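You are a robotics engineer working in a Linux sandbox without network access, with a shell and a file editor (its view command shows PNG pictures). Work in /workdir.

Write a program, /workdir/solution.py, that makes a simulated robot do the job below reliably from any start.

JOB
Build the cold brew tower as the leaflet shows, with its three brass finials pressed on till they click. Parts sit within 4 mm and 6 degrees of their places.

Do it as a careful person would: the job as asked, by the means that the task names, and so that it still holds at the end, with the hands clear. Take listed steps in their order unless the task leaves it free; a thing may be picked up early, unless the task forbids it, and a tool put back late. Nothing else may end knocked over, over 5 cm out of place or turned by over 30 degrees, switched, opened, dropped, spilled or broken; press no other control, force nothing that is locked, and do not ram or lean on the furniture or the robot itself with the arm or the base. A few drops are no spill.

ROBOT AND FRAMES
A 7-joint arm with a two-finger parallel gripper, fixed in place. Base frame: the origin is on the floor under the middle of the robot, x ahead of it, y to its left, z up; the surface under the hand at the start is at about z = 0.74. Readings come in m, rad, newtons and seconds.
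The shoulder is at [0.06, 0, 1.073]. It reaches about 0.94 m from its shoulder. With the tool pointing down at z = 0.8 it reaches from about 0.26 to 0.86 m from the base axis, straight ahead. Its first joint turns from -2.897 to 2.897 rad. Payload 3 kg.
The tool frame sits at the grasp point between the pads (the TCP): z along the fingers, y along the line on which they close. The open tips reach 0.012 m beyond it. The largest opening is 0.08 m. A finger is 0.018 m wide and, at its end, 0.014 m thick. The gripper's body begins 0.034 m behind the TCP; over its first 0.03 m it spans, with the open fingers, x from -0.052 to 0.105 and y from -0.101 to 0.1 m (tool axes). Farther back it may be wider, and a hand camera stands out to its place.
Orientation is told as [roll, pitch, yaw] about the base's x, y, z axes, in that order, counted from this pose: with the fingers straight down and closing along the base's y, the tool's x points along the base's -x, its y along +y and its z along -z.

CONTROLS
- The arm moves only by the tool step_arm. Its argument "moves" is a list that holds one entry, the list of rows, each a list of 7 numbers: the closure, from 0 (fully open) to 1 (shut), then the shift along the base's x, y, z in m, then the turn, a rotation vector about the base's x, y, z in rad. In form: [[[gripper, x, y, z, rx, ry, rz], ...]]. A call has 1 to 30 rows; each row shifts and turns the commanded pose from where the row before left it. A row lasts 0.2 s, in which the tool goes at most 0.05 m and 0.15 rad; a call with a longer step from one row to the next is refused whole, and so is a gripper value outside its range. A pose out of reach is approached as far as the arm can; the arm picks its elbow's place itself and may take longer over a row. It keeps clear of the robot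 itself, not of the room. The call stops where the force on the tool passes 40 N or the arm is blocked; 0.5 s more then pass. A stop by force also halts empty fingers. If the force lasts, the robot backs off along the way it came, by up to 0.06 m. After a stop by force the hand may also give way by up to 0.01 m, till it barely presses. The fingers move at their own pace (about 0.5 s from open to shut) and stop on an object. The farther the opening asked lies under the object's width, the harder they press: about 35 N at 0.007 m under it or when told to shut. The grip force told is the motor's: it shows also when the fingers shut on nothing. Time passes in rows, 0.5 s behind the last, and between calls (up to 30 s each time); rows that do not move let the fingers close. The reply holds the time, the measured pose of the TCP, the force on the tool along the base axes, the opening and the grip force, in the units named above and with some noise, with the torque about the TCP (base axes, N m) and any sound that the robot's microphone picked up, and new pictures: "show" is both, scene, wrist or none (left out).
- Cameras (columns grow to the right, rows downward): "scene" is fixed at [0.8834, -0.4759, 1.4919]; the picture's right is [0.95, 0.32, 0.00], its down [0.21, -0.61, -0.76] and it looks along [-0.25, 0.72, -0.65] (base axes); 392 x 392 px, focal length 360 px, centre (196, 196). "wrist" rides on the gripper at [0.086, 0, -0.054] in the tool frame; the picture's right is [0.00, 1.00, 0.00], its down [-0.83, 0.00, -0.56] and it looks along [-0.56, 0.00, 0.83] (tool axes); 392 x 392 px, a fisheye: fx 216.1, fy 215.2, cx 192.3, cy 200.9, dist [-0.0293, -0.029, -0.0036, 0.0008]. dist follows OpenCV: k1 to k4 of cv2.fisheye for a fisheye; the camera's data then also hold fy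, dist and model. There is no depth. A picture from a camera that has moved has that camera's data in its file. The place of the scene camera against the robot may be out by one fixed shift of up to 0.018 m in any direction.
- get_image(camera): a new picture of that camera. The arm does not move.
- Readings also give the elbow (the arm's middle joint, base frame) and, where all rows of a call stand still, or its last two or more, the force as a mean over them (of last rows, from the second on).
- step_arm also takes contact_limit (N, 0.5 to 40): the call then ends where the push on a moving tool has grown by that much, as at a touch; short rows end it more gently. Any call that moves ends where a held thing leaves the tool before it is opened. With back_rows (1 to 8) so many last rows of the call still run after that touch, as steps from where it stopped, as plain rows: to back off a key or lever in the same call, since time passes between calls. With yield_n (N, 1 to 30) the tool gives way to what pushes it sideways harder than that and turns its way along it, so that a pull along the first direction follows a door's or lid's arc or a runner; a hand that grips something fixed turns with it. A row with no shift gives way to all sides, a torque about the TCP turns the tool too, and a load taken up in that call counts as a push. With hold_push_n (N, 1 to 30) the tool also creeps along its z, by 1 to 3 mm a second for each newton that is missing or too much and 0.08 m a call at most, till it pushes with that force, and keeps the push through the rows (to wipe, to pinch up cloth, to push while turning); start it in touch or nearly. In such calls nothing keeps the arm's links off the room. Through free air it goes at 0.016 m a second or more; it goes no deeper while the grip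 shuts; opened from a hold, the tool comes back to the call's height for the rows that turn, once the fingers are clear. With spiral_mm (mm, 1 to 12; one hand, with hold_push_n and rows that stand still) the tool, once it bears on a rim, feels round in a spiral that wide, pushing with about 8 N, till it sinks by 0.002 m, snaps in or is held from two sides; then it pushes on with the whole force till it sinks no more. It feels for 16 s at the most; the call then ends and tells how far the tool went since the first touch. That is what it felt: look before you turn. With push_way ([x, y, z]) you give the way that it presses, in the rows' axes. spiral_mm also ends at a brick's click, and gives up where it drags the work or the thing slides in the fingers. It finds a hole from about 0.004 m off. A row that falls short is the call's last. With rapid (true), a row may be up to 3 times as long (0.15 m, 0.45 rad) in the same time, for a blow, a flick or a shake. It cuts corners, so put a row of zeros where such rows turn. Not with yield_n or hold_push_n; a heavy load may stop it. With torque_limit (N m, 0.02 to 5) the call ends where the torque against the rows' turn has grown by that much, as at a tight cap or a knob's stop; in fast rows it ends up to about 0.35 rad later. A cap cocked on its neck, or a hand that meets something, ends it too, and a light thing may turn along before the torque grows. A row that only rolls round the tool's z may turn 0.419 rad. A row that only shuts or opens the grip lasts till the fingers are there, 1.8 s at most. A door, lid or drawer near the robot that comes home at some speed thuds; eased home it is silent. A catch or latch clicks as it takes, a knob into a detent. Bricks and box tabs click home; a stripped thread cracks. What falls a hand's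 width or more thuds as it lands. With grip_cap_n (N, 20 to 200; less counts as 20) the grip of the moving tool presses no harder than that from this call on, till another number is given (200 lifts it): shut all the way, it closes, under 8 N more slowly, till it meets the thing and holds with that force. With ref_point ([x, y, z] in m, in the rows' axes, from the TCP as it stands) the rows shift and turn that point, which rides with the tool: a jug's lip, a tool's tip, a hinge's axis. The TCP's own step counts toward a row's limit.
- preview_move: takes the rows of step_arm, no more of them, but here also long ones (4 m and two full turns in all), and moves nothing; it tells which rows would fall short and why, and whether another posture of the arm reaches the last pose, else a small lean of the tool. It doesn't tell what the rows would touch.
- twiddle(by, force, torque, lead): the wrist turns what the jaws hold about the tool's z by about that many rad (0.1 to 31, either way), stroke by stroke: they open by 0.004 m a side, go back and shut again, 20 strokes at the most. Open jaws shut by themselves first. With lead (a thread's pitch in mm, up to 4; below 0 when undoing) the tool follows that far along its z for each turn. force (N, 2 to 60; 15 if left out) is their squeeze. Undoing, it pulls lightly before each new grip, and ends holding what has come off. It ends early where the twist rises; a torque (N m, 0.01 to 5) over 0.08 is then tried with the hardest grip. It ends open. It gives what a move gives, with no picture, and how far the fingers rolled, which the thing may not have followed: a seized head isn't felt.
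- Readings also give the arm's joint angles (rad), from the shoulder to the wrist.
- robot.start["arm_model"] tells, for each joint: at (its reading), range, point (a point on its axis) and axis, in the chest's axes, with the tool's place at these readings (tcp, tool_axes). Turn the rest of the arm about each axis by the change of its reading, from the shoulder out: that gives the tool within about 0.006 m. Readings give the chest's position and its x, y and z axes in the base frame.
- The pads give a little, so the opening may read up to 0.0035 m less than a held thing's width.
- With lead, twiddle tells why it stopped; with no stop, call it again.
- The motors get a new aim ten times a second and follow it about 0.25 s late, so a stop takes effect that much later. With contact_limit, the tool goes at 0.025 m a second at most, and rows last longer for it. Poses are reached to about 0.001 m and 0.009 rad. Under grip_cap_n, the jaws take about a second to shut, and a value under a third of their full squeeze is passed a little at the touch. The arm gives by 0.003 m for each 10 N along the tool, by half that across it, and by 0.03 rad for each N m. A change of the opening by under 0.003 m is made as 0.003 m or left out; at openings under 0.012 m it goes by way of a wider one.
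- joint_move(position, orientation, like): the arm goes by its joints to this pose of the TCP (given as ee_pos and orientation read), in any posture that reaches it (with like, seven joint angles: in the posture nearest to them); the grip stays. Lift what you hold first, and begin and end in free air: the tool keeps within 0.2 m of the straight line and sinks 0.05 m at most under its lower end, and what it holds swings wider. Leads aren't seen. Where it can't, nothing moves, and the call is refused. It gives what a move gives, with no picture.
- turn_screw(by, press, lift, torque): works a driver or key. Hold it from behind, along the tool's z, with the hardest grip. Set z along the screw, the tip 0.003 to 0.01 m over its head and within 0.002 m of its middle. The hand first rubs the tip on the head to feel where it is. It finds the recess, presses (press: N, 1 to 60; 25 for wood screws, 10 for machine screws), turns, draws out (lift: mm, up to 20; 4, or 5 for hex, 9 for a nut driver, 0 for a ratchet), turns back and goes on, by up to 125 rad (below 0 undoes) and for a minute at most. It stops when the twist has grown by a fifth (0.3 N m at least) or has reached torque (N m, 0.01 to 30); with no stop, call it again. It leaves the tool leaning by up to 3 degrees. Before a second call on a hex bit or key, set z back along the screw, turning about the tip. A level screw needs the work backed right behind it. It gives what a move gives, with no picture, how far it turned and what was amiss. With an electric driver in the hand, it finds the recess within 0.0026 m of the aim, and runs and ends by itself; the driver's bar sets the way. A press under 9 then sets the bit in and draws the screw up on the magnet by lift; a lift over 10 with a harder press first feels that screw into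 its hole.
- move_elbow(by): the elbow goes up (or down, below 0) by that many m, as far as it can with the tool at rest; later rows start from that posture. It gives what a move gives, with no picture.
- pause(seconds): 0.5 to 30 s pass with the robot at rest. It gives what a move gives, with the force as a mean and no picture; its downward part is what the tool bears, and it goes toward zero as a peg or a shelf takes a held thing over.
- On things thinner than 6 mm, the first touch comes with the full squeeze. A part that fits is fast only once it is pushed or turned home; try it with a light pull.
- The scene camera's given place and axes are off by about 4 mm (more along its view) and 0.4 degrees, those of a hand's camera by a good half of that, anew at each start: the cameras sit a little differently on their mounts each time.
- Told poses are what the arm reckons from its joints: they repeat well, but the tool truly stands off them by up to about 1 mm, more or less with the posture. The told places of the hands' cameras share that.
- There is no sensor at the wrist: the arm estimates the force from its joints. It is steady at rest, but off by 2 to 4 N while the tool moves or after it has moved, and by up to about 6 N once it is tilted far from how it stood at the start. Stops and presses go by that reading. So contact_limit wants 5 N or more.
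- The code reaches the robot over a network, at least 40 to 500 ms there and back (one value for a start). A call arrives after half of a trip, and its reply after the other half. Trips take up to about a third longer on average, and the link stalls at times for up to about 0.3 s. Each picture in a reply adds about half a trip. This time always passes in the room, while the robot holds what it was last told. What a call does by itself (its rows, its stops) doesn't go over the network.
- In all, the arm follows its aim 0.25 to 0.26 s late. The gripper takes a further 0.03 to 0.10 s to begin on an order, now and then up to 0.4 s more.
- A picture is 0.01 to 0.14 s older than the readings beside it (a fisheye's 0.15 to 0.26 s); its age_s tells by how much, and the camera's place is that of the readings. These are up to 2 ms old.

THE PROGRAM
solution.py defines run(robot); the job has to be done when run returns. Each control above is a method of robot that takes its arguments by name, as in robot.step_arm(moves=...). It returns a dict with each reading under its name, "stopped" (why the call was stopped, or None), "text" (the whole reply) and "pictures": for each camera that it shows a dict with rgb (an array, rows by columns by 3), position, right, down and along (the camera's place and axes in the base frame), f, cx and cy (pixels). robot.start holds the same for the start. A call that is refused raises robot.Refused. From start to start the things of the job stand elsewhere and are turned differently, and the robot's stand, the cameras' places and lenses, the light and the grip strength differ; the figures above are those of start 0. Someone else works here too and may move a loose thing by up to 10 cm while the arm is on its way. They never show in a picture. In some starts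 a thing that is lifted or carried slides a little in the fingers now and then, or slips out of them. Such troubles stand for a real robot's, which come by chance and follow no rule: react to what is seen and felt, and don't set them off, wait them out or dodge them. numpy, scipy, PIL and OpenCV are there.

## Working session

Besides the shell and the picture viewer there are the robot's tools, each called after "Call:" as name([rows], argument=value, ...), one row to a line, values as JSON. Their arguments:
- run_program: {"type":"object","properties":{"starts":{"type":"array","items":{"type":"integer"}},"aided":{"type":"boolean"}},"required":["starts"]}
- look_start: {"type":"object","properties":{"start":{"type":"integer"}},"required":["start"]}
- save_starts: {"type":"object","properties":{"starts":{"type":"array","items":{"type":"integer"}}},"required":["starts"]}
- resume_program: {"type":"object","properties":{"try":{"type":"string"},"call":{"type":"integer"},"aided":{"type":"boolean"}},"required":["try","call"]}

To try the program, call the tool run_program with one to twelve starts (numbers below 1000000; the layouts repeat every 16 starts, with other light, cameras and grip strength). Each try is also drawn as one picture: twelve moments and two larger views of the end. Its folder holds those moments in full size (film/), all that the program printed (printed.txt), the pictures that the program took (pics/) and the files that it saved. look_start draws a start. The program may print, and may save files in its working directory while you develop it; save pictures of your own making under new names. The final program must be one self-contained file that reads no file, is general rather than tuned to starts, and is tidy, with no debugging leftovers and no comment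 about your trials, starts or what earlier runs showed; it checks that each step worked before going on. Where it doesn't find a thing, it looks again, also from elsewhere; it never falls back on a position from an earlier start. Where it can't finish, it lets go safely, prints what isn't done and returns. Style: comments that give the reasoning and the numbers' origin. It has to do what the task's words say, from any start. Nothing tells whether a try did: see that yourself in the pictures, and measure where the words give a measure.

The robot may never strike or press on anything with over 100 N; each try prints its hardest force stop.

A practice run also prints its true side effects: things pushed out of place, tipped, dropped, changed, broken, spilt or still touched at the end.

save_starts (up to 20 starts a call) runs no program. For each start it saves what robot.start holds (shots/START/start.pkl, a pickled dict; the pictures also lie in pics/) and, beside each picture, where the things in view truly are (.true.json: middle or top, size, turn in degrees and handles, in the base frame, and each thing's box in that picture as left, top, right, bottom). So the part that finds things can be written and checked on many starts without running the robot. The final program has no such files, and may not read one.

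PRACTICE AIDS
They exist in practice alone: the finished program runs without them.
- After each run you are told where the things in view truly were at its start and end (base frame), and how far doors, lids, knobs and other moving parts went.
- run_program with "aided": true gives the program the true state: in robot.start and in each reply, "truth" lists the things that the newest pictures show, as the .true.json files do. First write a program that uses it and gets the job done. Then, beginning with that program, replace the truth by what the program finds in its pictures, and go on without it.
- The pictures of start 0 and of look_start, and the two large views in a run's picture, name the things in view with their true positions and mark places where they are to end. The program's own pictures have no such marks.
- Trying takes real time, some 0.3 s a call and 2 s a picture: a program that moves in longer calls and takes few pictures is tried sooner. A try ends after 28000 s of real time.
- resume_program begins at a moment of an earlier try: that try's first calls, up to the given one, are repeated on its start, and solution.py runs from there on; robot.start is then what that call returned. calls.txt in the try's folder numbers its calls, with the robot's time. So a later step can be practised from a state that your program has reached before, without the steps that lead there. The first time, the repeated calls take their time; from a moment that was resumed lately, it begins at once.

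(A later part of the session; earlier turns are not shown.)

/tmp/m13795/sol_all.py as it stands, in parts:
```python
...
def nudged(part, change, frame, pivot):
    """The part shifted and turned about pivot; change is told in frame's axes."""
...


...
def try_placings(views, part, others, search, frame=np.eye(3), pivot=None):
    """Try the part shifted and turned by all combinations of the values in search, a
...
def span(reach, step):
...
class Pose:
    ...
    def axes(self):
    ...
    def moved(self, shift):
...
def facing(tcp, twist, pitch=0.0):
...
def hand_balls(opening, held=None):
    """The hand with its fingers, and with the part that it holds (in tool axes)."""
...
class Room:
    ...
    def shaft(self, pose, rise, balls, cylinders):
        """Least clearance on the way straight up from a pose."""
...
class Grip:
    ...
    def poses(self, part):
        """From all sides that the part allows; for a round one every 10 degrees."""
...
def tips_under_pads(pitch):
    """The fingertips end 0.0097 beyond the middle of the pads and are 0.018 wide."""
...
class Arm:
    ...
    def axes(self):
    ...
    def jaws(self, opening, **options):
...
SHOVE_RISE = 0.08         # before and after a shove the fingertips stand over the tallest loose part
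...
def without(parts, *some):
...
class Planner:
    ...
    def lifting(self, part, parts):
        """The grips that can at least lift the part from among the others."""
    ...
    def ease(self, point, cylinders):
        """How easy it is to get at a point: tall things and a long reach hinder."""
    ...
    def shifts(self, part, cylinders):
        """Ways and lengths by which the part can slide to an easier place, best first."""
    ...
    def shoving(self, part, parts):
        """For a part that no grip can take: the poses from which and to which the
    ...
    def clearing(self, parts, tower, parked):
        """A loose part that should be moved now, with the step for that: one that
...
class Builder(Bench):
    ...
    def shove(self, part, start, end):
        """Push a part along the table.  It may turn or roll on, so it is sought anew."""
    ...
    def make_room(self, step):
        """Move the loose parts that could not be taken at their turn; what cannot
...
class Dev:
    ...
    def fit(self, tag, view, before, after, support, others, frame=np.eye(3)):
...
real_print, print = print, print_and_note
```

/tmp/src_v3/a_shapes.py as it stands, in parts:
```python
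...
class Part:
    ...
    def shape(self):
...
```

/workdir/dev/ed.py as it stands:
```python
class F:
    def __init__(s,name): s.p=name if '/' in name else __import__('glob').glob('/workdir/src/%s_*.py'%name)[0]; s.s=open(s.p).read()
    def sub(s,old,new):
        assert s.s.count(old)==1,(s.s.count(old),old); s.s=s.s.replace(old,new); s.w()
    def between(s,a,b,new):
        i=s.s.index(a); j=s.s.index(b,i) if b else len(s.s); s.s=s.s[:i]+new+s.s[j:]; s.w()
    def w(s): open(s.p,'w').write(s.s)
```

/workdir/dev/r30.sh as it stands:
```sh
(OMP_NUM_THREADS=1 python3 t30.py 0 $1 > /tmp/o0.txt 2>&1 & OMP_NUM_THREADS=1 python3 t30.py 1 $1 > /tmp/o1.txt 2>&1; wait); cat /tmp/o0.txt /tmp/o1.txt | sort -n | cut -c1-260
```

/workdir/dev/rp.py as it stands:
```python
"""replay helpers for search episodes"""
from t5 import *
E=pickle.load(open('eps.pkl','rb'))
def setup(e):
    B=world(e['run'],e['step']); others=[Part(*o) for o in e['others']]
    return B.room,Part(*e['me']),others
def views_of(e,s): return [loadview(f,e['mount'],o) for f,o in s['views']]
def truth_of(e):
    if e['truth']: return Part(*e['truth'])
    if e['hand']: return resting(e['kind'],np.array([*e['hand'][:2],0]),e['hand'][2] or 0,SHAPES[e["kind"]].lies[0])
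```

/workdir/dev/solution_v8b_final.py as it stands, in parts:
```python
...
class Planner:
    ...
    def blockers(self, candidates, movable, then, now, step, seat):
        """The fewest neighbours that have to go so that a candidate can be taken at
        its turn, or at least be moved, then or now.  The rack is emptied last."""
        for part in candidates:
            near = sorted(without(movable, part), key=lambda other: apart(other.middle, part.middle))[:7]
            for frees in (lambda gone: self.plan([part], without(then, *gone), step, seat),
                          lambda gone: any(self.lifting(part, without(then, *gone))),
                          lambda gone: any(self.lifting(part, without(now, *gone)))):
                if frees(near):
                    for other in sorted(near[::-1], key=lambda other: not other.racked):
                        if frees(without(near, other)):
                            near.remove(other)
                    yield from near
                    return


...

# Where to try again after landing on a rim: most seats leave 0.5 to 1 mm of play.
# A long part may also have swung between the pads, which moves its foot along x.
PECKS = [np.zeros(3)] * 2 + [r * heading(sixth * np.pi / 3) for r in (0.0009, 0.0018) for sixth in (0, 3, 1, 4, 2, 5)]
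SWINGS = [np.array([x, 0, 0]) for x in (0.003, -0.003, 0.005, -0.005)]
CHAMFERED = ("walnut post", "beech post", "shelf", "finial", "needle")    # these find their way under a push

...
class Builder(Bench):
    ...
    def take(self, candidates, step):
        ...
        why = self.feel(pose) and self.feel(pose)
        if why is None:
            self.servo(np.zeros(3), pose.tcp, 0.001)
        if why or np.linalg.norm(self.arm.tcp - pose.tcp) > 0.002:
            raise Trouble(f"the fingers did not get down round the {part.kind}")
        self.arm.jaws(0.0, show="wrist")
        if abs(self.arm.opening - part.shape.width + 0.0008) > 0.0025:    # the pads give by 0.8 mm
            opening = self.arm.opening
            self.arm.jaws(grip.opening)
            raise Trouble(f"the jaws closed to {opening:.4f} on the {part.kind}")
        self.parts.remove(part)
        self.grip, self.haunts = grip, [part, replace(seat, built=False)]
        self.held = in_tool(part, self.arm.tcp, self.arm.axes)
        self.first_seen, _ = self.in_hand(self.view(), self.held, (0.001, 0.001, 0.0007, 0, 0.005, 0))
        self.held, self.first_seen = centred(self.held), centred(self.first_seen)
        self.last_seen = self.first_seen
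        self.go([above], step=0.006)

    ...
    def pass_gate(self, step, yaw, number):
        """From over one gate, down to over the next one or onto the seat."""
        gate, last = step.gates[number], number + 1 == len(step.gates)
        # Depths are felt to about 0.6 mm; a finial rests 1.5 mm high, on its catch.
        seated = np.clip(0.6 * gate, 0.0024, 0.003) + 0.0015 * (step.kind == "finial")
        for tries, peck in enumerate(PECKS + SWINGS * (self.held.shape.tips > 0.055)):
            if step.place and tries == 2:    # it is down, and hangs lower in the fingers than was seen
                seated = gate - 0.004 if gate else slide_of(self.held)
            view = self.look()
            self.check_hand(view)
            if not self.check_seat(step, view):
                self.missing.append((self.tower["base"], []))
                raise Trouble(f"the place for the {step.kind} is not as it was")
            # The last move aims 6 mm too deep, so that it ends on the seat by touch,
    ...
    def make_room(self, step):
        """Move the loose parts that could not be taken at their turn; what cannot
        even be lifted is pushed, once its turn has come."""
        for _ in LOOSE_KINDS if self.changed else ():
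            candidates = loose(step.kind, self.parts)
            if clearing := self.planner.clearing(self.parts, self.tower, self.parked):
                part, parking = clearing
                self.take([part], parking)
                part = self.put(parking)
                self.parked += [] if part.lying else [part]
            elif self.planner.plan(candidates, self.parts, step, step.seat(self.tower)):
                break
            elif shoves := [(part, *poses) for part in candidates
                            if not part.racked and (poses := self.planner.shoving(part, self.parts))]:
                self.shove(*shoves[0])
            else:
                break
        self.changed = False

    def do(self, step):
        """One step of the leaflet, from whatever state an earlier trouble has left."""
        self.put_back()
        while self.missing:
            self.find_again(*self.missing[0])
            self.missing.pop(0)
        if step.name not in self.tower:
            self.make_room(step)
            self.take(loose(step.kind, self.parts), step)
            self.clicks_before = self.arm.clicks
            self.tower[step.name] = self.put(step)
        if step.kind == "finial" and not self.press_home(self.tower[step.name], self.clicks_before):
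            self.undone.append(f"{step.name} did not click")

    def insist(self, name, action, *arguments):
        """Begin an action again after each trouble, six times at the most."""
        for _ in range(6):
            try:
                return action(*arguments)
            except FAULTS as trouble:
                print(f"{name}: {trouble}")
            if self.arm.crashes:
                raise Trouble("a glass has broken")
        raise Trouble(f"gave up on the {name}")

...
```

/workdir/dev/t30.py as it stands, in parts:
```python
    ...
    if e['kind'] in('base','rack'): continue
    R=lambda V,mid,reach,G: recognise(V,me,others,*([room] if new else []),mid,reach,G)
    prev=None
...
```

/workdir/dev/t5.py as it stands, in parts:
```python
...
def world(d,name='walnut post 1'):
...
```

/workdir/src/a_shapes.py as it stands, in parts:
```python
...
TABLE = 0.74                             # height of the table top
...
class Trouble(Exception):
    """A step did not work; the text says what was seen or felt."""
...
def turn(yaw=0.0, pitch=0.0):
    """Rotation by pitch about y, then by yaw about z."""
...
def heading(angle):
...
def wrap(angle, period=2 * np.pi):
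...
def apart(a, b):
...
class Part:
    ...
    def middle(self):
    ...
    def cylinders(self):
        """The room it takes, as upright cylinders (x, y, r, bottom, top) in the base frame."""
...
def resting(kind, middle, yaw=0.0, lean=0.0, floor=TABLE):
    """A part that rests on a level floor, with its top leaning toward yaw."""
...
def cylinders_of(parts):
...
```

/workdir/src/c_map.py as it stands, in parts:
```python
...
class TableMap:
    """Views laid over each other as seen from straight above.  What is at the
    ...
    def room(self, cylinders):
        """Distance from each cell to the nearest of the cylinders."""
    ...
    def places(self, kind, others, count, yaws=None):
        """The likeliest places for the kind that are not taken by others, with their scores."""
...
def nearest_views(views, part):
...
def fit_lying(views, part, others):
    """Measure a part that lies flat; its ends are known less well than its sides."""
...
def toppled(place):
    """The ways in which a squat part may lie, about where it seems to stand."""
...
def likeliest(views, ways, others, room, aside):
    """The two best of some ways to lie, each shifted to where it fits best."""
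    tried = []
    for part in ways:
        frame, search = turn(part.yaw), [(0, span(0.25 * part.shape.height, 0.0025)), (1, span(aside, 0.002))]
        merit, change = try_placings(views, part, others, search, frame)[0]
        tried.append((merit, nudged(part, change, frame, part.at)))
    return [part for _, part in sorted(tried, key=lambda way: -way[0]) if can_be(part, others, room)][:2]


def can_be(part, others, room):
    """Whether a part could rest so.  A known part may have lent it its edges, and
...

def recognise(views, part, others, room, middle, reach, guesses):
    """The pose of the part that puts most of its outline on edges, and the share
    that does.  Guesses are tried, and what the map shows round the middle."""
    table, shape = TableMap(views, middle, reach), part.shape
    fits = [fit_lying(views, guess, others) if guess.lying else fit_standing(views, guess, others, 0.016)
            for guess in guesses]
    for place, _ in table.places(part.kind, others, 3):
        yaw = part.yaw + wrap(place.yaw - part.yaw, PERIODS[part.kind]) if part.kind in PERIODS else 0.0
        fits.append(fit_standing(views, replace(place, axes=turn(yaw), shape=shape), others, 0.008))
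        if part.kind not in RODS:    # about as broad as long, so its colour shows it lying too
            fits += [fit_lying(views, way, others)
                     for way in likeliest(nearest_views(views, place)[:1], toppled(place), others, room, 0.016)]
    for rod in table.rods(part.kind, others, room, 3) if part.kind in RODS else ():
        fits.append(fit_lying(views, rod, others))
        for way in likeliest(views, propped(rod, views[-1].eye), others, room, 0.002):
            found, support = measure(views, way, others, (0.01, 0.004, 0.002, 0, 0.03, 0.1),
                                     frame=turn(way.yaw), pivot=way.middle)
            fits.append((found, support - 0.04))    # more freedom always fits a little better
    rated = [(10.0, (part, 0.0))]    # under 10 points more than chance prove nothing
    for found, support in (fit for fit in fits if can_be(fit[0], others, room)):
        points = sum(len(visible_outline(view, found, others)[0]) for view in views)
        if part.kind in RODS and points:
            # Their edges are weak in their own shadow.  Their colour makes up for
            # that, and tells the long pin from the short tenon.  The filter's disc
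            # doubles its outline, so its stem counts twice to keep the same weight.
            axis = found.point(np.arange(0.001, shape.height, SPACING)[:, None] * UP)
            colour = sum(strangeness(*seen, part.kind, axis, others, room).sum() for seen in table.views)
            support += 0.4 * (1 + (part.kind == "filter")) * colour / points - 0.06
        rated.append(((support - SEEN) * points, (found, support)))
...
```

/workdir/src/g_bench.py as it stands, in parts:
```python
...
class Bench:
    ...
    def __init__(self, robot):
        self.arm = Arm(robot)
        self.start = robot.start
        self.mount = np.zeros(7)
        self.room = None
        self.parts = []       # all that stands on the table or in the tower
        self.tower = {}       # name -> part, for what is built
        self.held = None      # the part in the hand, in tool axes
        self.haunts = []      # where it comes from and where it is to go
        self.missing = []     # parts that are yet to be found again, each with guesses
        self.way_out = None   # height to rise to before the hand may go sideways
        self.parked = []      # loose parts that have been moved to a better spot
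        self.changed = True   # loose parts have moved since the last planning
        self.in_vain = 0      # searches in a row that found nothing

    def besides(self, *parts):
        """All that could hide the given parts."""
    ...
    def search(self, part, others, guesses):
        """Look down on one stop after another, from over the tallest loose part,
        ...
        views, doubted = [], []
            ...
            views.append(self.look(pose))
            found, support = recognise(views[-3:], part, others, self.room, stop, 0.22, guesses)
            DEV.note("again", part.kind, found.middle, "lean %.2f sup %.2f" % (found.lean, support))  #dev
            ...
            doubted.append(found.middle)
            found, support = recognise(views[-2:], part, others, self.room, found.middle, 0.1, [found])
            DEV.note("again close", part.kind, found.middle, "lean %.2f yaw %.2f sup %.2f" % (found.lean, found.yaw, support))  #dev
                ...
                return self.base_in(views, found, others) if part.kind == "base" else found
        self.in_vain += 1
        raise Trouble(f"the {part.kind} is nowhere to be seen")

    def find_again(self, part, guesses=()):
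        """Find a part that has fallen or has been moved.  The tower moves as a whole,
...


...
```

```bash
cd /workdir/dev && cp src_v8b_backup/a_shapes.py ../src/a_shapes.py && cat > t63.py <<'EOF'
from rp import *
for i in (253,240,235,142,146,149,150,153,167,169):
    e=E[i]; room,me,others=setup(e); s=[s for s in e['steps'] if s['close']][-1]; V=views_of(e,s)
    place=TableMap(V,np.r_[s['at'][:2],TABLE],.1).places('finial',others,1)[0][0]
    b=max([fit_lying(V,resting('finial',s['at'],y,np.pi/2),others) for y in np.arange(0,6.28,.3)],key=lambda x:x[1])[0]
    out=[]
    for views in (nearest_views(V,place)[:1],V):
        tried=[]
        for part in toppled(place):
            frame, search = turn(part.yaw), [(0, span(0.25 * part.shape.height, 0.0025)), (1, span(.016, 0.002))]
            merit, change = try_placings(views, part, others, search, frame)[0]; tried.append((merit,nudged(part,change,frame,part.at)))
        tried.sort(key=lambda t:-t[0]); out.append([k for k,(m,p) in enumerate(tried) if abs(wrap(fit_lying(V,p,others)[0].yaw-b.yaw))<.15])
    print(i,out)
EOF
OMP_NUM_THREADS=1 python3 t63.py
cat > t64.py <<'EOF'
from rp import *
e=E[240]; B=world(e['run'],'finial 3'); P=B.planner
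me=[p for p in B.parts if p.kind=='finial' and not p.built][0]; B.parts.remove(me)
f=resting('finial',np.array([.485,.395,0]),-2.17,np.pi/2); B.parts.append(f)
print([(p.kind,p.at.round(3).tolist()) for p in B.parts if not p.built or p.kind in('base','walnut post')])
others=cylinders_of(without(B.parts,f))
print('ease',P.ease(f.middle,others)); print([(round(np.degrees(np.arctan2(w[1],w[0]))),l) for w,l in P.shifts(f,others)])
print(P.shoving(f,B.parts)); print(list(P.lifting(f,B.parts))); print(P.clearing(B.parts,B.tower,[]))
EOF
OMP_NUM_THREADS=1 python3 t64.py; awk "/=== finial 3/{p=1} p" ../runs/043_start225/notes.txt | tail -12 | cut -c1-150
```

```text
253 [[3, 8, 10], [2, 8, 10]]
240 [[0, 4, 8], [0, 4, 6]]
235 [[0, 6], [0, 2]]
142 [[0, 4], [0, 2]]
146 [[0, 1], [0, 2]]
149 [[0, 3], [0, 2]]
150 [[0, 1], [0, 2]]
153 [[0, 4], [0, 2]]
167 [[0, 4], [0, 2]]
169 [[0, 6], [0, 8]]
[('base', [0.545, 0.286, 0.74]), ('rack', [0.44, 0.632, 0.74]), ('needle', [0.517, 0.647, 0.746]), ('water glass', [0.406, 0.487, 0.74]), ('blue lid', [0.786, -0.032, 0.74]), ('walnut post', [0.594, 0.238, 0.75]), ('walnut post', [0.563, 0.352, 0.75]), ('walnut post', [0.48, 0.268, 0.75]), ('finial', [0.492, 0.405, 0.75])]
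ease -0.06282044069227352
[(90, 0.1), (180, 0.1), (165, 0.1), (150, 0.06), (165, 0.06), (75, 0.1), (135, 0.06), (120, 0.06), (180, 0.06), (105, 0.1), (-165, 0.1), (105, 0.06), (60, 0.1), (90, 0.06), (-165, 0.06), (150, 0.03), (165, 0.03), (135, 0.03), (75, 0.06), (180, 0.03), (120, 0.03), (-150, 0.1), (45, 0.1), (105, 0.03), (-165, 0.03), (-150, 0.06), (90, 0.03), (60, 0.06), (-150, 0.03), (75, 0.03), (-135, 0.03), (-135, 0.06)]
None
[]
None
 1247 again finial [0.485 0.394 0.75 ] lean 1.57 sup 0.67
 1258   rated 19/0.50(0.485 0.395 0.750 y-2.17 l1.57) 18/0.49(0.485 0.395 0.750 y-2.17 l1.57) 15/0.47(0.485 0.395 0.750 y-2.17 l1.57) 14/0.45(0.481 0.
 1258 again close finial [0.485 0.395 0.75 ] lean 1.57 yaw -2.17 sup 0.50 T post [0.563, 0.353, 0.831] 0
 1258   locate finial        sup 0.55 d [ 0.2  0.1 -0. ] [  0.   0. -15.]
 1258   locate finial        sup 0.45 d [ 0.8 -0.7  0.1] [  0.   0. -13.]
PRINT finial 3: no room for a grip on the finial
PRINT finial 3: no room for a grip on the finial
PRINT finial 3: no room for a grip on the finial
PRINT finial 3: no room for a grip on the finial
PRINT finial 3: no room for a grip on the finial
 1296   locate base          sup 0.59 d [0.4 0.  0.4] [ 0.  0. -5.]
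PRINT Not done: gave up on the finial 3; still to be placed: finial 3, water glass, needle, blue lid
```

```bash
cd /workdir/dev && cat >> t64.py <<'EOF'
import time
wg=[p for p in B.parts if p.kind=='water glass'][0]
t=time.time(); r=P.shoving(f,without(B.parts,wg)); print('without glass',r and (r[0].tcp,r[1].tcp,r[0].twist,r[0].pitch),time.time()-t, list(P.lifting(f,without(B.parts,wg))))
# best clearance of a shut hand touching the finial, per way
balls=hand_balls(0.0); own=f.cylinders()
for parts in (B.parts,without(B.parts,wg)):
  others=cylinders_of(without(parts,f)); out=[]
  for deg in range(0,360,15):
    way=heading(np.radians(deg)); best=(-9,)
    for pitch,twist in product((0,-.35,-.6,.25,.5,.8,1.05),np.arange(-8,18)*np.pi/16):
        pose=facing(np.r_[f.middle[:2],f.lowest+.003+tips_under_pads(pitch)]-.027*way,twist,pitch); pose=pose.moved(-.003*pose.axes[:,2])
        c=B.room.shaft(pose,SHOVE_RISE,balls,others)
        if c>best[0]: best=(c,pitch,twist)
    out.append('%d:%.0f(p%.1f t%.1f)'%(deg,best[0]*1e3,*best[1:]))
  print(' '.join(out))
EOF
OMP_NUM_THREADS=1 python3 t64.py | tail -3
```

```text
without glass (array([0.523, 0.397, 0.758]), array([0.411, 0.397, 0.758]), np.float64(0.7958757469185911), 0.8) 3.047179698944092 []
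0:20(p0.0 t-1.2) 15:19(p0.0 t-1.2) 30:14(p0.0 t-1.2) 45:9(p0.5 t1.0) 60:4(p0.5 t1.0) 75:0(p0.8 t1.6) 90:-2(p0.5 t1.6) 105:-5(p0.5 t1.4) 120:-6(p0.5 t1.4) 135:-5(p0.5 t1.4) 150:-1(p0.5 t1.2) 165:3(p0.8 t1.2) 180:5(p0.2 t0.6) 195:6(p0.8 t0.2) 210:11(p0.5 t2.2) 225:10(p0.5 t2.2) 240:10(p0.0 t2.2) 255:16(p0.0 t2.2) 270:20(p0.0 t2.2) 285:17(p0.0 t2.2) 300:19(p0.0 t0.8) 315:17(p0.0 t0.8) 330:19(p0.0 t-1.0) 345:17(p0.0 t-1.0)
0:30(p0.5 t1.0) 15:25(p0.5 t1.0) 30:18(p0.5 t1.0) 45:14(p0.8 t1.4) 60:9(p0.8 t1.6) 75:3(p0.8 t1.6) 90:-2(p0.5 t1.6) 105:-5(p1.1 t1.4) 120:-6(p1.1 t1.4) 135:-5(p1.1 t1.4) 150:-1(p0.5 t1.2) 165:3(p0.8 t1.2) 180:10(p0.8 t1.2) 195:14(p0.8 t1.0) 210:19(p0.5 t0.6) 225:25(p0.5 t0.6) 240:31(p0.5 t0.6) 255:35(p0.5 t0.6) 270:35(p0.5 t0.6) 285:35(p0.5 t0.6) 300:35(p0.5 t0.8) 315:35(p0.5 t0.8) 330:35(p0.5 t0.8) 345:35(p0.5 t0.8)
```

```bash
cd /workdir && python3 - <<'EOF'
import glob,re
for f in sorted(glob.glob('runs/0[2-4]*_start*/notes.txt')):
    if int(f[5:8])<27: continue
    n=0; slid=''; name=None; ly=False
    for l in open(f).read().split('\n')+['=== end']:
        if 'gripped' in l or '===' in l or 'PRINT' in l:
            if n and any(k in name for k in('post','needle','filter')): print(f[5:17],name,'pecks',n,'lying' if ly else '',slid,'FAIL' if 'PRINT' in l else '')
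            n=0; slid=''
        if m:=re.search(r'plan .* pitch (\S+)',l): ly=abs(float(m[1]))>.9
        if m:=re.search(r'peck (.*) \S+$',l): n+=1; name=m[1]
        if m:=re.search(r'hand +.*\] \[ *\S+ +(\S+) ',l):
            if abs(float(m[1]))>10: slid+=' sw'+m[1]
EOF
```

```text
Traceback (most recent call last):
  File "<stdin>", line 12, in <module>
ValueError: could not convert string to float: '-3,'
```

```bash
cd /workdir && cat > dev/pecks.py <<'EOF'
import glob,re
for f in sorted(glob.glob('/workdir/runs/0[2-9]*_start*/notes.txt')):
    tag=f.split('/')[-2]
    if int(tag[:3])<27: continue
    n=0; slid=''; name=None; ly=False
    for l in open(f).read().split('\n')+['=== end']:
        if 'gripped' in l or '===' in l or 'PRINT' in l:
            if n and any(k in name for k in('post','needle','filter')): print(tag,name,'pecks',n,'lying' if ly else '',slid,'FAIL' if 'PRINT' in l else '')
            n=0; slid=''
        if 'gripped' in l: ly=nly
        if m:=re.search(r'plan .* pitch (\S+)',l): nly=abs(float(m[1]))>.9
        if m:=re.search(r'peck (.*) \S+$',l): n+=1; name=m[1]
        if m:=re.search(r'  hand +[^\[]*\[[^\]]*\] \[ *\S+ +(\S+) ',l):
            if abs(float(m[1]))>10: slid+=' sw'+m[1]
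EOF
python3 dev/pecks.py
```

```text
028_start35 walnut post 2 pecks 18 lying  sw252. FAIL
028_start35 walnut post, set aside pecks 5 lying  sw205. sw-205. sw-205. sw-205. sw-205. 
028_start35 walnut post 2 pecks 18 lying  FAIL
028_start35 walnut post, set aside pecks 18 lying  FAIL
028_start35 walnut post, set aside pecks 18 lying  FAIL
028_start35 walnut post, set aside pecks 18 lying  FAIL
028_start35 walnut post, set aside pecks 18 lying  FAIL
031_start64 walnut post 2 pecks 1   sw120. 
031_start68 walnut post 1 pecks 3 lying  sw14. 
033_start204 walnut post 2 pecks 2   sw-131. 
033_start205 walnut post 2 pecks 1   sw-51. 
043_start218 needle pecks 14   
043_start219 walnut post 3 pecks 1   
043_start221 needle, set aside pecks 2 lying  
043_start222 needle, set aside pecks 2 lying  
043_start223 needle pecks 11 lying  sw-194. FAIL
```

```bash
cd /workdir && awk "/=== needle/{p=1} p" runs/043_start218/notes.txt | grep -vE "hover|miss|pushed|peck" | cut -c1-150 | awk 'NR<32 || NR>52' | head -60
```

```text
 1302 === needle (call 571)
 1302 plan needle r 0.77 twist 0.00 pitch 0.00 lower 0.00
 1308   locate needle        sup 0.77 d [-1.3  0.2 -0.1] [0. 0. 0.]
 1310   locate needle        sup 0.80 d [ 0.1  0.1 -0. ] [0. 0. 0.]
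 1314 gripped needle 0.0094 43.5 servo 0.4
 1314   ref    needle        sup 0.64 d [0.5 0.4 0.4] [0. 0. 0.]
 1317   !! DROP needle 3 [0.577 0.523 0.84 ] None 0.0
 1321   !! the held thing left the tool {} [ 0.68  0.72  0.16  1.34 -0.12  1.1   0.09]
PRINT needle: the needle slipped out of the fingers
 1325   rated 50/0.92(0.616 0.540 0.798 y-0.00 l0.00) 35/0.68(0.638 0.558 0.766 y0.70 l1.99) 34/0.64(0.638 0.558 0.765 y-2.44 l1.14) 34/0.66(0.640 0.5
 1325 again needle [0.616 0.54  0.798] lean 0.00 sup 0.92
 1331   rated 90/0.87(0.616 0.540 0.798 y-0.00 l0.00) 37/0.52(0.640 0.566 0.761 y0.81 l1.90) 32/0.50(0.642 0.568 0.758 y0.81 l1.84) 27/0.46(0.641 0.56
 1331 again close needle [0.616 0.54  0.798] lean 0.00 yaw -0.00 sup 0.87 T post [0.568, 0.369, 0.831] 0
 1331   locate needle        sup 0.80 d [-0.2 -0.1 -0. ] [0. 0. 0.]
 1331   locate needle        sup 0.74 d [0.1 0.  0.1] [0. 0. 0.]
 1331 plan needle r 0.78 twist 0.00 pitch 0.00 lower 0.00
 1335   locate needle        sup 0.78 d [ 0.  -0.4 -0. ] [0. 0. 0.]
 1337   locate needle        sup 0.76 d [ 0.1  0.1 -0.1] [0. 0. 0.]
 1342 gripped needle 0.0094 43.9 servo 0.6
 1342   ref    needle        sup 0.74 d [0.2 0.1 0.5] [-0.  0.  0.]
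 1356   hand   needle        sup 0.00 d [0.  0.4 0. ] [0. 0. 0.] pts [4, 4, 0, -3]
 1362 down  [ 0.382 -0.14  26.875] [0.6, 1.5, 2.5]
 1363   hand   needle        sup 0.00 d [0.  0.4 0. ] [0. 0. 0.] pts [4, 4, 1, -2]
 1368 down stopped in row 8:  [-0.413  0.106 13.676] [-0.5, 1.8, 2.3]
 1370   hand   needle        sup 0.00 d [ 0.  -0.4 -0. ] [0. 0. 0.] pts [5, 5, 2, -2]
 1373   hand   needle        sup 0.00 d [-0.  -0.1  0. ] [0. 0. 0.] pts [5, 5, 2, -2]
 1384 down stopped in row 7:  [-0.398 -0.294 13.677] [-1.9, 0.3, 4.2]
 1387   hand   needle        sup 0.00 d [ 0.   0.4 -0. ] [0. 0. 0.] pts [4, 4, 1, -2]
 1390   hand   needle        sup 0.00 d [-0.  -0.3 -0. ] [0. 0. 0.] pts [4, 4, 1, -2]
 1397 down stopped in row 7:  [ 0.633  0.44  13.575] [-0.2, 1.9, 2.8]
 1400   hand   needle        sup 0.00 d [-0. -0. -0.] [0. 0. 0.] pts [5, 5, 2, -2]
 1489   hand   needle        sup 0.00 d [-0.  -0.5  0. ] [0. 0. 0.] pts [5, 5, 2, -3]
 1494 down stopped in row 8:  [-0.396  1.867 13.773] [-1.7, 2.5, 1.0]
 1497   hand   needle        sup 0.00 d [-0. -0.  0.] [0. 0. 0.] pts [5, 5, 2, -3]
 1500   hand   needle        sup 0.00 d [-0.   0.2 -0. ] [0. 0. 0.] pts [6, 6, 3, -1]
 1504 down stopped in row 8:  [ 0.67  -1.367 13.772] [0.7, 1.8, 3.1]
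 1507   hand   needle        sup 0.00 d [-0.  -0.4  0. ] [0. 0. 0.] pts [5, 5, 2, -2]
 1510   hand   needle        sup 0.00 d [0.  0.2 0. ] [0. 0. 0.] pts [5, 5, 2, -3]
 1518 down stopped in row 7:  [-1.44   0.967 13.48 ] [0.7, 1.2, 2.6]
 1521   hand   needle        sup 0.00 d [-0. -0. -0.] [0. 0. 0.] pts [5, 5, 2, -2]
 1524   hand   needle        sup 0.00 d [-0.  0. -0.] [0. 0. 0.] pts [5, 5, 2, -3]
 1528 down stopped in row 8:  [ 1.967 -0.774 13.473] [0.6, 2.1, 3.7]
 1531   hand   needle        sup 0.00 d [ 0.   0.3 -0. ] [0. 0. 0.] pts [5, 5, 2, -3]
 1534   hand   needle        sup 0.00 d [-0.  -0.3  0. ] [0. 0. 0.] pts [6, 6, 3, -2]
 1539 down stopped in row 14: [2.865 2.669 0.077] [2.5, 2.5, 3.0]
 1540   hand   needle        sup 0.00 d [-0.  0.  0.] [0. 0. 0.] pts [4, 4, 1, -3]
 1545   placed needle        sup 0.58 d [-0.5 -0.4 -0. ] [-0. -0. -0.]
 1545   free   needle        sup 0.69 d [-0.1 -0.5  0.9] [ -0. -42.   0.]
 1545 === blue lid (call 730)
 1545 plan blue lid r 0.67 twist 0.00 pitch 0.00 lower 0.00
 1553   locate blue lid      sup 0.80 d [-1.  -1.3 -0.8] [0. 0. 0.]
 1556   locate blue lid      sup 0.71 d [ 0.3 -0.2 -0. ] [0. 0. 0.]
 1559 gripped blue lid 0.0564 43.9 servo 0.7
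 1559   ref    blue lid      sup 0.70 d [ 0.1 -0.1  0.1] [-0. -2.  0.]
 1567 elbow 0.0267 0.0021 [-0.024  0.007  0.026  0.003  0.007 -0.006 -0.005] [-0.203  0.843  0.153] None
 1579   hand   blue lid      sup 0.00 d [-0.   0.3  0. ] [0. 0. 0.] pts [65, 65, 62, 58]
 1579   rod    needle        sup 0.77 d [-0.  -0.1 -0. ] [-4. -7. -0.]
 1583 down  [ 2.243  2.435 18.803] [0.4, 1.7, 3.0]
 1584   hand   blue lid      sup 0.00 d [ 0.  -0.1 -0. ] [0. 0. 0.] pts [61, 61, 58, 56]
 1589 down stopped in row 10: [ 0.375 -0.166  0.301] [0.7, 2.4, 3.6]
```

```bash
cd /workdir/dev && cat > e65.py <<'EOF'
from ed import F
f=F('c')
f.sub('''    """The two best of some ways to lie, each shifted to where it fits best."""''','''    """The possible ones of some ways to lie, best first, each shifted to where it fits best."""''')
f.sub('''if can_be(part, others, room)][:2]''','''if can_be(part, others, room)]''')
f.sub('''            fits += [fit_lying(views, way, others)
                     for way in likeliest(nearest_views(views, place)[:1], toppled(place), others, room, 0.016)]
''','''            ways = likeliest(nearest_views(views, place)[:1], toppled(place), others, room, 0.016)
            # Seen end-on, a finial looks much the same however it is turned.
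            fits += [fit_lying(views, way, others) for way in ways[:6 if part.kind == "finial" else 2]]
''')
f.sub('''others, room, 0.002):''','''others, room, 0.002)[:2]:''')
f.sub('''def recognise(views, part, others, room, middle, reach, guesses):
    """The pose of the part that puts most of its outline on edges, and the share
    that does.  Guesses are tried, and what the map shows round the middle."""''','''def recognise(views, part, others, room, middle, reach, guesses, refuted):
    """The pose of the part that puts most of its outline on edges, and the share that
    does.  Guesses are tried, and what the map shows round the middle, but for refuted poses."""''')
f.sub('''    for found, support in (fit for fit in fits if can_be(fit[0], others, room)):
''','''    for found, support in fits:
        if not can_be(found, others, room) or any(
                apart(found.middle, wrong.middle) < 0.008 and found.axes[:, 2] @ wrong.axes[:, 2] > 0.95
                for wrong in refuted):
            continue
''')
f=F('g')
f.sub('''        self.in_vain = 0      # searches in a row that found nothing
''','''        self.in_vain = 0      # searches in a row that found nothing
        self.refuted = []     # poses in which a part could not be taken, so that it may have been misread
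''')
f.sub('stop, 0.22, guesses)','stop, 0.22, guesses, self.refuted)')
f.sub('found.middle, 0.1, [found])','found.middle, 0.1, [found], self.refuted)')
f.sub('''        self.in_vain += 1
''','''        self.in_vain, self.refuted = self.in_vain + 1, []
''')
f.sub('''    def find_again(self''','''    def doubt(self, part):
        """Have the part sought anew, in any pose but the believed one."""
        self.refuted.append(replace(part))
        self.missing.append((part, []))

    def find_again(self''')
f=F('h')
f.sub('''            self.arm.jaws(grip.opening)
            raise Trouble(f"the jaws closed''','''            self.arm.jaws(grip.opening)
            self.doubt(part)
            raise Trouble(f"the jaws closed''')
f.sub('''                self.shove(*shoves[0])
            else:
                break
''','''                self.shove(*shoves[0])
            else:
                for part in candidates:
                    if part.lying:
                        self.doubt(part)
                break
''')
f.sub('''        even be lifted is pushed, once its turn has come."""''','''        even be lifted is pushed, once its turn has come.  If that fails too, it may
        not lie where it seems to."""''')
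f.sub('''        if step.name not in self.tower:
            self.make_room(step)
''','''        self.refuted = []
        if step.name not in self.tower:
            self.make_room(step)
''')
f.sub('''six times at the most."""
        for _ in range(6):''','''eight times at the most."""
        for _ in range(8):''')
f.between('''# Where to try again after''','''CHAMFERED =''','''# Where to try again after landing on a rim: most seats leave 0.5 to 1 mm of play.
# A long part has more likely swung between the pads, which moves its foot along x.
PECKS = [r * heading(sixth * np.pi / 3) for r in (0.0009, 0.0018) for sixth in (0, 3, 1, 4, 2, 5)]
SWINGS = [np.array([x, 0, 0]) for x in (0.003, -0.003, 0.0055, -0.0055, 0.008, -0.008)]
''')
f.sub('enumerate(PECKS + SWINGS * (self.held.shape.tips > 0.055)):','enumerate([np.zeros(3)] * 2 + SWINGS * (self.held.shape.tips > 0.055) + PECKS):')
f=F('f')
f.sub('''        its turn, or at least be moved, then or now.  The rack is emptied last."""''','''        its turn, or at least be lifted, then or now, or pushed.  The rack is emptied last."""''')
f.sub('''                          lambda gone: any(self.lifting(part, without(now, *gone)))):
''','''                          lambda gone: any(self.lifting(part, without(now, *gone))),
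                          lambda gone: not part.racked and self.shoving(part, without(now, *gone))):
''')
EOF
python3 e65.py; grep -n "recognise(" *.py | grep -v "^e6" | cut -c1-60; sed -i 's/,mid,reach,G)$/,mid,reach,G,[])/' t30.py; grep -n "R=lambda" t30.py; OMP_NUM_THREADS=1 python3 - <<'EOF'
import time
exec(open('t64.py').read().split("print(P.shoving")[0])
t=time.time(); c=P.clearing(B.parts,B.tower,[]); print(c and (c[0].kind,c[1].place.at),time.time()-t)
B.parts.remove(c[0]); B.parts.append(c[1].place); t=time.time(); c2=P.clearing(B.parts,B.tower,[c[1].place]); print(c2,time.time()-t); r=P.shoving(f,B.parts); print(r)
EOF
```

```text
solution_v8b_final.py:840:def recognise(views, part, others,
solution_v8b_final.py:1868:            found, support = reco
solution_v8b_final.py:1878:            found, support = reco
t12.py:12:    t=time.time(); found,sup=recognise(vs,part,oth
t30.py:9:    R=lambda V,mid,reach,G: recognise(V,me,others,*
t31.py:7:    f,sup=recognise(V,me,others,room,mid,.1 if s['c
t60.py:18:f,s=recognise([far],me,others,B.room,np.array([.58
t60.py:19:g,s2=recognise(c,me,others,B.room,f.middle,.1,[f])
t61.py:17:        V=views_of(e,s); f,sup=recognise(V,me,othe
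t61.py:25:    f,sup=recognise(V,me,others,B.room,T.middle,.1
t62.py:7:    f,sup=recognise(V,me,others,room,np.r_[s['at'][
9:    R=lambda V,mid,reach,G: recognise(V,me,others,*([room] if new else []),mid,reach,G,[])
[('base', [0.545, 0.286, 0.74]), ('rack', [0.44, 0.632, 0.74]), ('needle', [0.517, 0.647, 0.746]), ('water glass', [0.406, 0.487, 0.74]), ('blue lid', [0.786, -0.032, 0.74]), ('walnut post', [0.594, 0.238, 0.75]), ('walnut post', [0.563, 0.352, 0.75]), ('walnut post', [0.48, 0.268, 0.75]), ('finial', [0.492, 0.405, 0.75])]
ease -0.06282044069227352
[(90, 0.1), (180, 0.1), (165, 0.1), (150, 0.06), (165, 0.06), (75, 0.1), (135, 0.06), (120, 0.06), (180, 0.06), (105, 0.1), (-165, 0.1), (105, 0.06), (60, 0.1), (90, 0.06), (-165, 0.06), (150, 0.03), (165, 0.03), (135, 0.03), (75, 0.06), (180, 0.03), (120, 0.03), (-150, 0.1), (45, 0.1), (105, 0.03), (-165, 0.03), (-150, 0.06), (90, 0.03), (60, 0.06), (-150, 0.03), (75, 0.03), (-135, 0.03), (-135, 0.06)]
('water glass', array([0.286, 0.487, 0.74 ])) 17.244287252426147
None 17.0340895652771
(Pose(tcp=array([0.523, 0.397, 0.758]), yaw=np.float64(1.505174110597728), pitch=0.8, roll=0.0), Pose(tcp=array([0.451, 0.397, 0.758]), yaw=np.float64(1.505174110597728), pitch=0.8, roll=0.0))
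```

```bash
cd /workdir/dev && sh r30.sh 14,122,130,162,168,174,182,189,190,191,206,214,219,224,230,231,253,240,235,142,146,149,150,153,167,169,208,232,202
```

```text
14 start44 needle lying FALSE0.61(0.571 0.490 l1.57 y1.42) C+0.60 1.9s
122 tart213 needle  ?0.62(0.484 0.894 l1.57 y0.13) C?0.95(0.501 0.893 l1.57 y-3.00) 1.7s
130 tart214 needle lying FALSE0.71(0.340 0.574 l1.57 y-2.87) C+0.77 1.7s
142 start88 finial lying FALSE0.53(0.510 0.054 l1.57 y-1.61) C+0.55 1.4s
146 start89 finial  ?0.71(0.562 0.176 l1.57 y-0.73) C?0.68(0.562 0.176 l1.57 y-0.71) 1.3s
149 start93 finial lying +0.63 C+0.56 1.4s
150 start89 finial lying +0.63 C+0.71 1.5s
153 tart105 finial lying +0.73 C+0.57 1.4s
162 tart110 needle  ?0.78(0.499 0.489 l1.57 y-2.50) C?0.62(0.499 0.489 l1.57 y0.67) 1.7s
167 tart117 finial lying +0.64 C+0.68 1.4s
168 tart110 needle lying FALSE0.62(0.456 0.511 l1.57 y0.83) CFALSE0.76(0.457 0.512 l1.57 y0.89) FALSE0.47(0.451 0.503 l0.00 y-0.00) CFALSE0.75(0.471 0.516 l1.57 y-2.17) FALSE0.51(0.471 0.516 l1.57 y-2.17) CFALSE0.85(0.485 0.523 l1.57 y-2.17) +0.58 C+0.83 2.3s
169 tart118 finial lying +0.68 C+0.60 1.4s
174 tart121 needle  ?0.82(0.772 0.530 l1.57 y-1.38) C?0.78(0.772 0.530 l1.57 y1.77) 1.8s
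182 tart216 needle lying FALSE0.88(0.513 0.616 l1.57 y2.66) 1.7s
189 tart217 needle lying FALSE0.59(0.493 0.516 l1.57 y-2.96) CFALSE0.67(0.493 0.514 l1.57 y-2.96) 1.9s
190 tart217 needle lying FALSE0.66(0.496 0.511 l1.57 y-1.92) C+0.65 1.8s
191 tart217 needle lying +0.66 CFALSE0.78(0.450 0.438 l1.57 y2.41) 1.9s
202 tart219 beech post lying MISS MISS MISS MISS MISS +0.38 . . 3.8s
206 tart219 needle lying FALSE0.85(0.430 0.428 l1.57 y-2.42) C+0.72 1.9s
208 tart220 filter lying +0.49 C+0.62 2.3s
214 tart220 needle  . 1.5s
219 tart221 needle lying +0.64 CFALSE0.77(0.523 0.525 l1.89 y-2.34) 1.7s
224 tart222 needle lying FALSE0.71(0.516 0.613 l1.95 y0.81) C+0.73 1.7s
230 tart223 needle lying FALSE0.68(0.327 0.559 l1.57 y-1.65) C+0.82 2.0s
231 tart223 needle  . . . ?0.78(0.534 0.336 l1.15 y-2.68) . ?0.56(0.437 0.754 l1.56 y1.77) 2.4s
232 tart224 filter lying MISS +0.58 C+0.65 2.5s
235 tart224 finial lying +0.70 C+0.68 1.5s
240 tart225 finial  ?0.67(0.485 0.394 l1.57 y-2.18) C?0.51(0.485 0.395 l1.57 y-2.17) 1.3s
253 tart227 finial  ?0.63(0.547 0.234 l1.57 y1.38) C?0.66(0.548 0.235 l1.57 y1.28) 1.5s
```

```bash
cd /workdir && ls && ls dev | head -100 && md5sum solution.py dev/solution_v8b_final.py && wc -l src/*.py && cp -r src dev/src_v9_backup
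```

```text
dev
pics
runs
shots
solution.py
src
start0
v
base.py
build.py
calall.py
col.py
crop.py
devlog.py
dims.py
dims2.py
e1.py
e61.py
e62.py
e63.py
e64.py
e65.py
e_.py
ed.py
eps.pkl
eps.py
eps_old.pkl
fits.py
fk.py
geo.py
ld.py
lint.py
m134.pkl
mc.py
mc2.py
mc3.py
mont.py
null.py
orth.py
pecks.py
r30.sh
rp.py
solution_v8b_final.py
src_v4_backup
src_v4b_backup
src_v5_backup
src_v6_backup
src_v7b_backup
src_v8a_backup
src_v8b_backup
stats.py
t1.py
t10.py
t10s.py
t11.py
t12.py
t13.py
t14.py
t15.py
t16.py
t17.py
t18.py
t19.py
t2.py
t20.py
t21.py
t22.py
t23.py
t24.py
t3.py
t30.py
t31.py
t4.py
t40.py
t41.py
t42.py
t43.py
t44.py
t45.py
t46.py
t47.py
t48.py
t5.py
t6.py
t60.py
t61.py
t62.py
t63.py
t64.py
t7.py
t8.py
t9.py
topview.py
b55b574ffab2eff5e820b89d0c2373af  solution.py
dbf90148036d2e139a3417109bb793cb  dev/solution_v8b_final.py
   310 src/a_shapes.py
   246 src/b_view.py
   324 src/c_map.py
   352 src/d_room.py
    94 src/e_arm.py
   296 src/f_plan.py
   321 src/g_bench.py
   443 src/h_job.py
  2386 total
```

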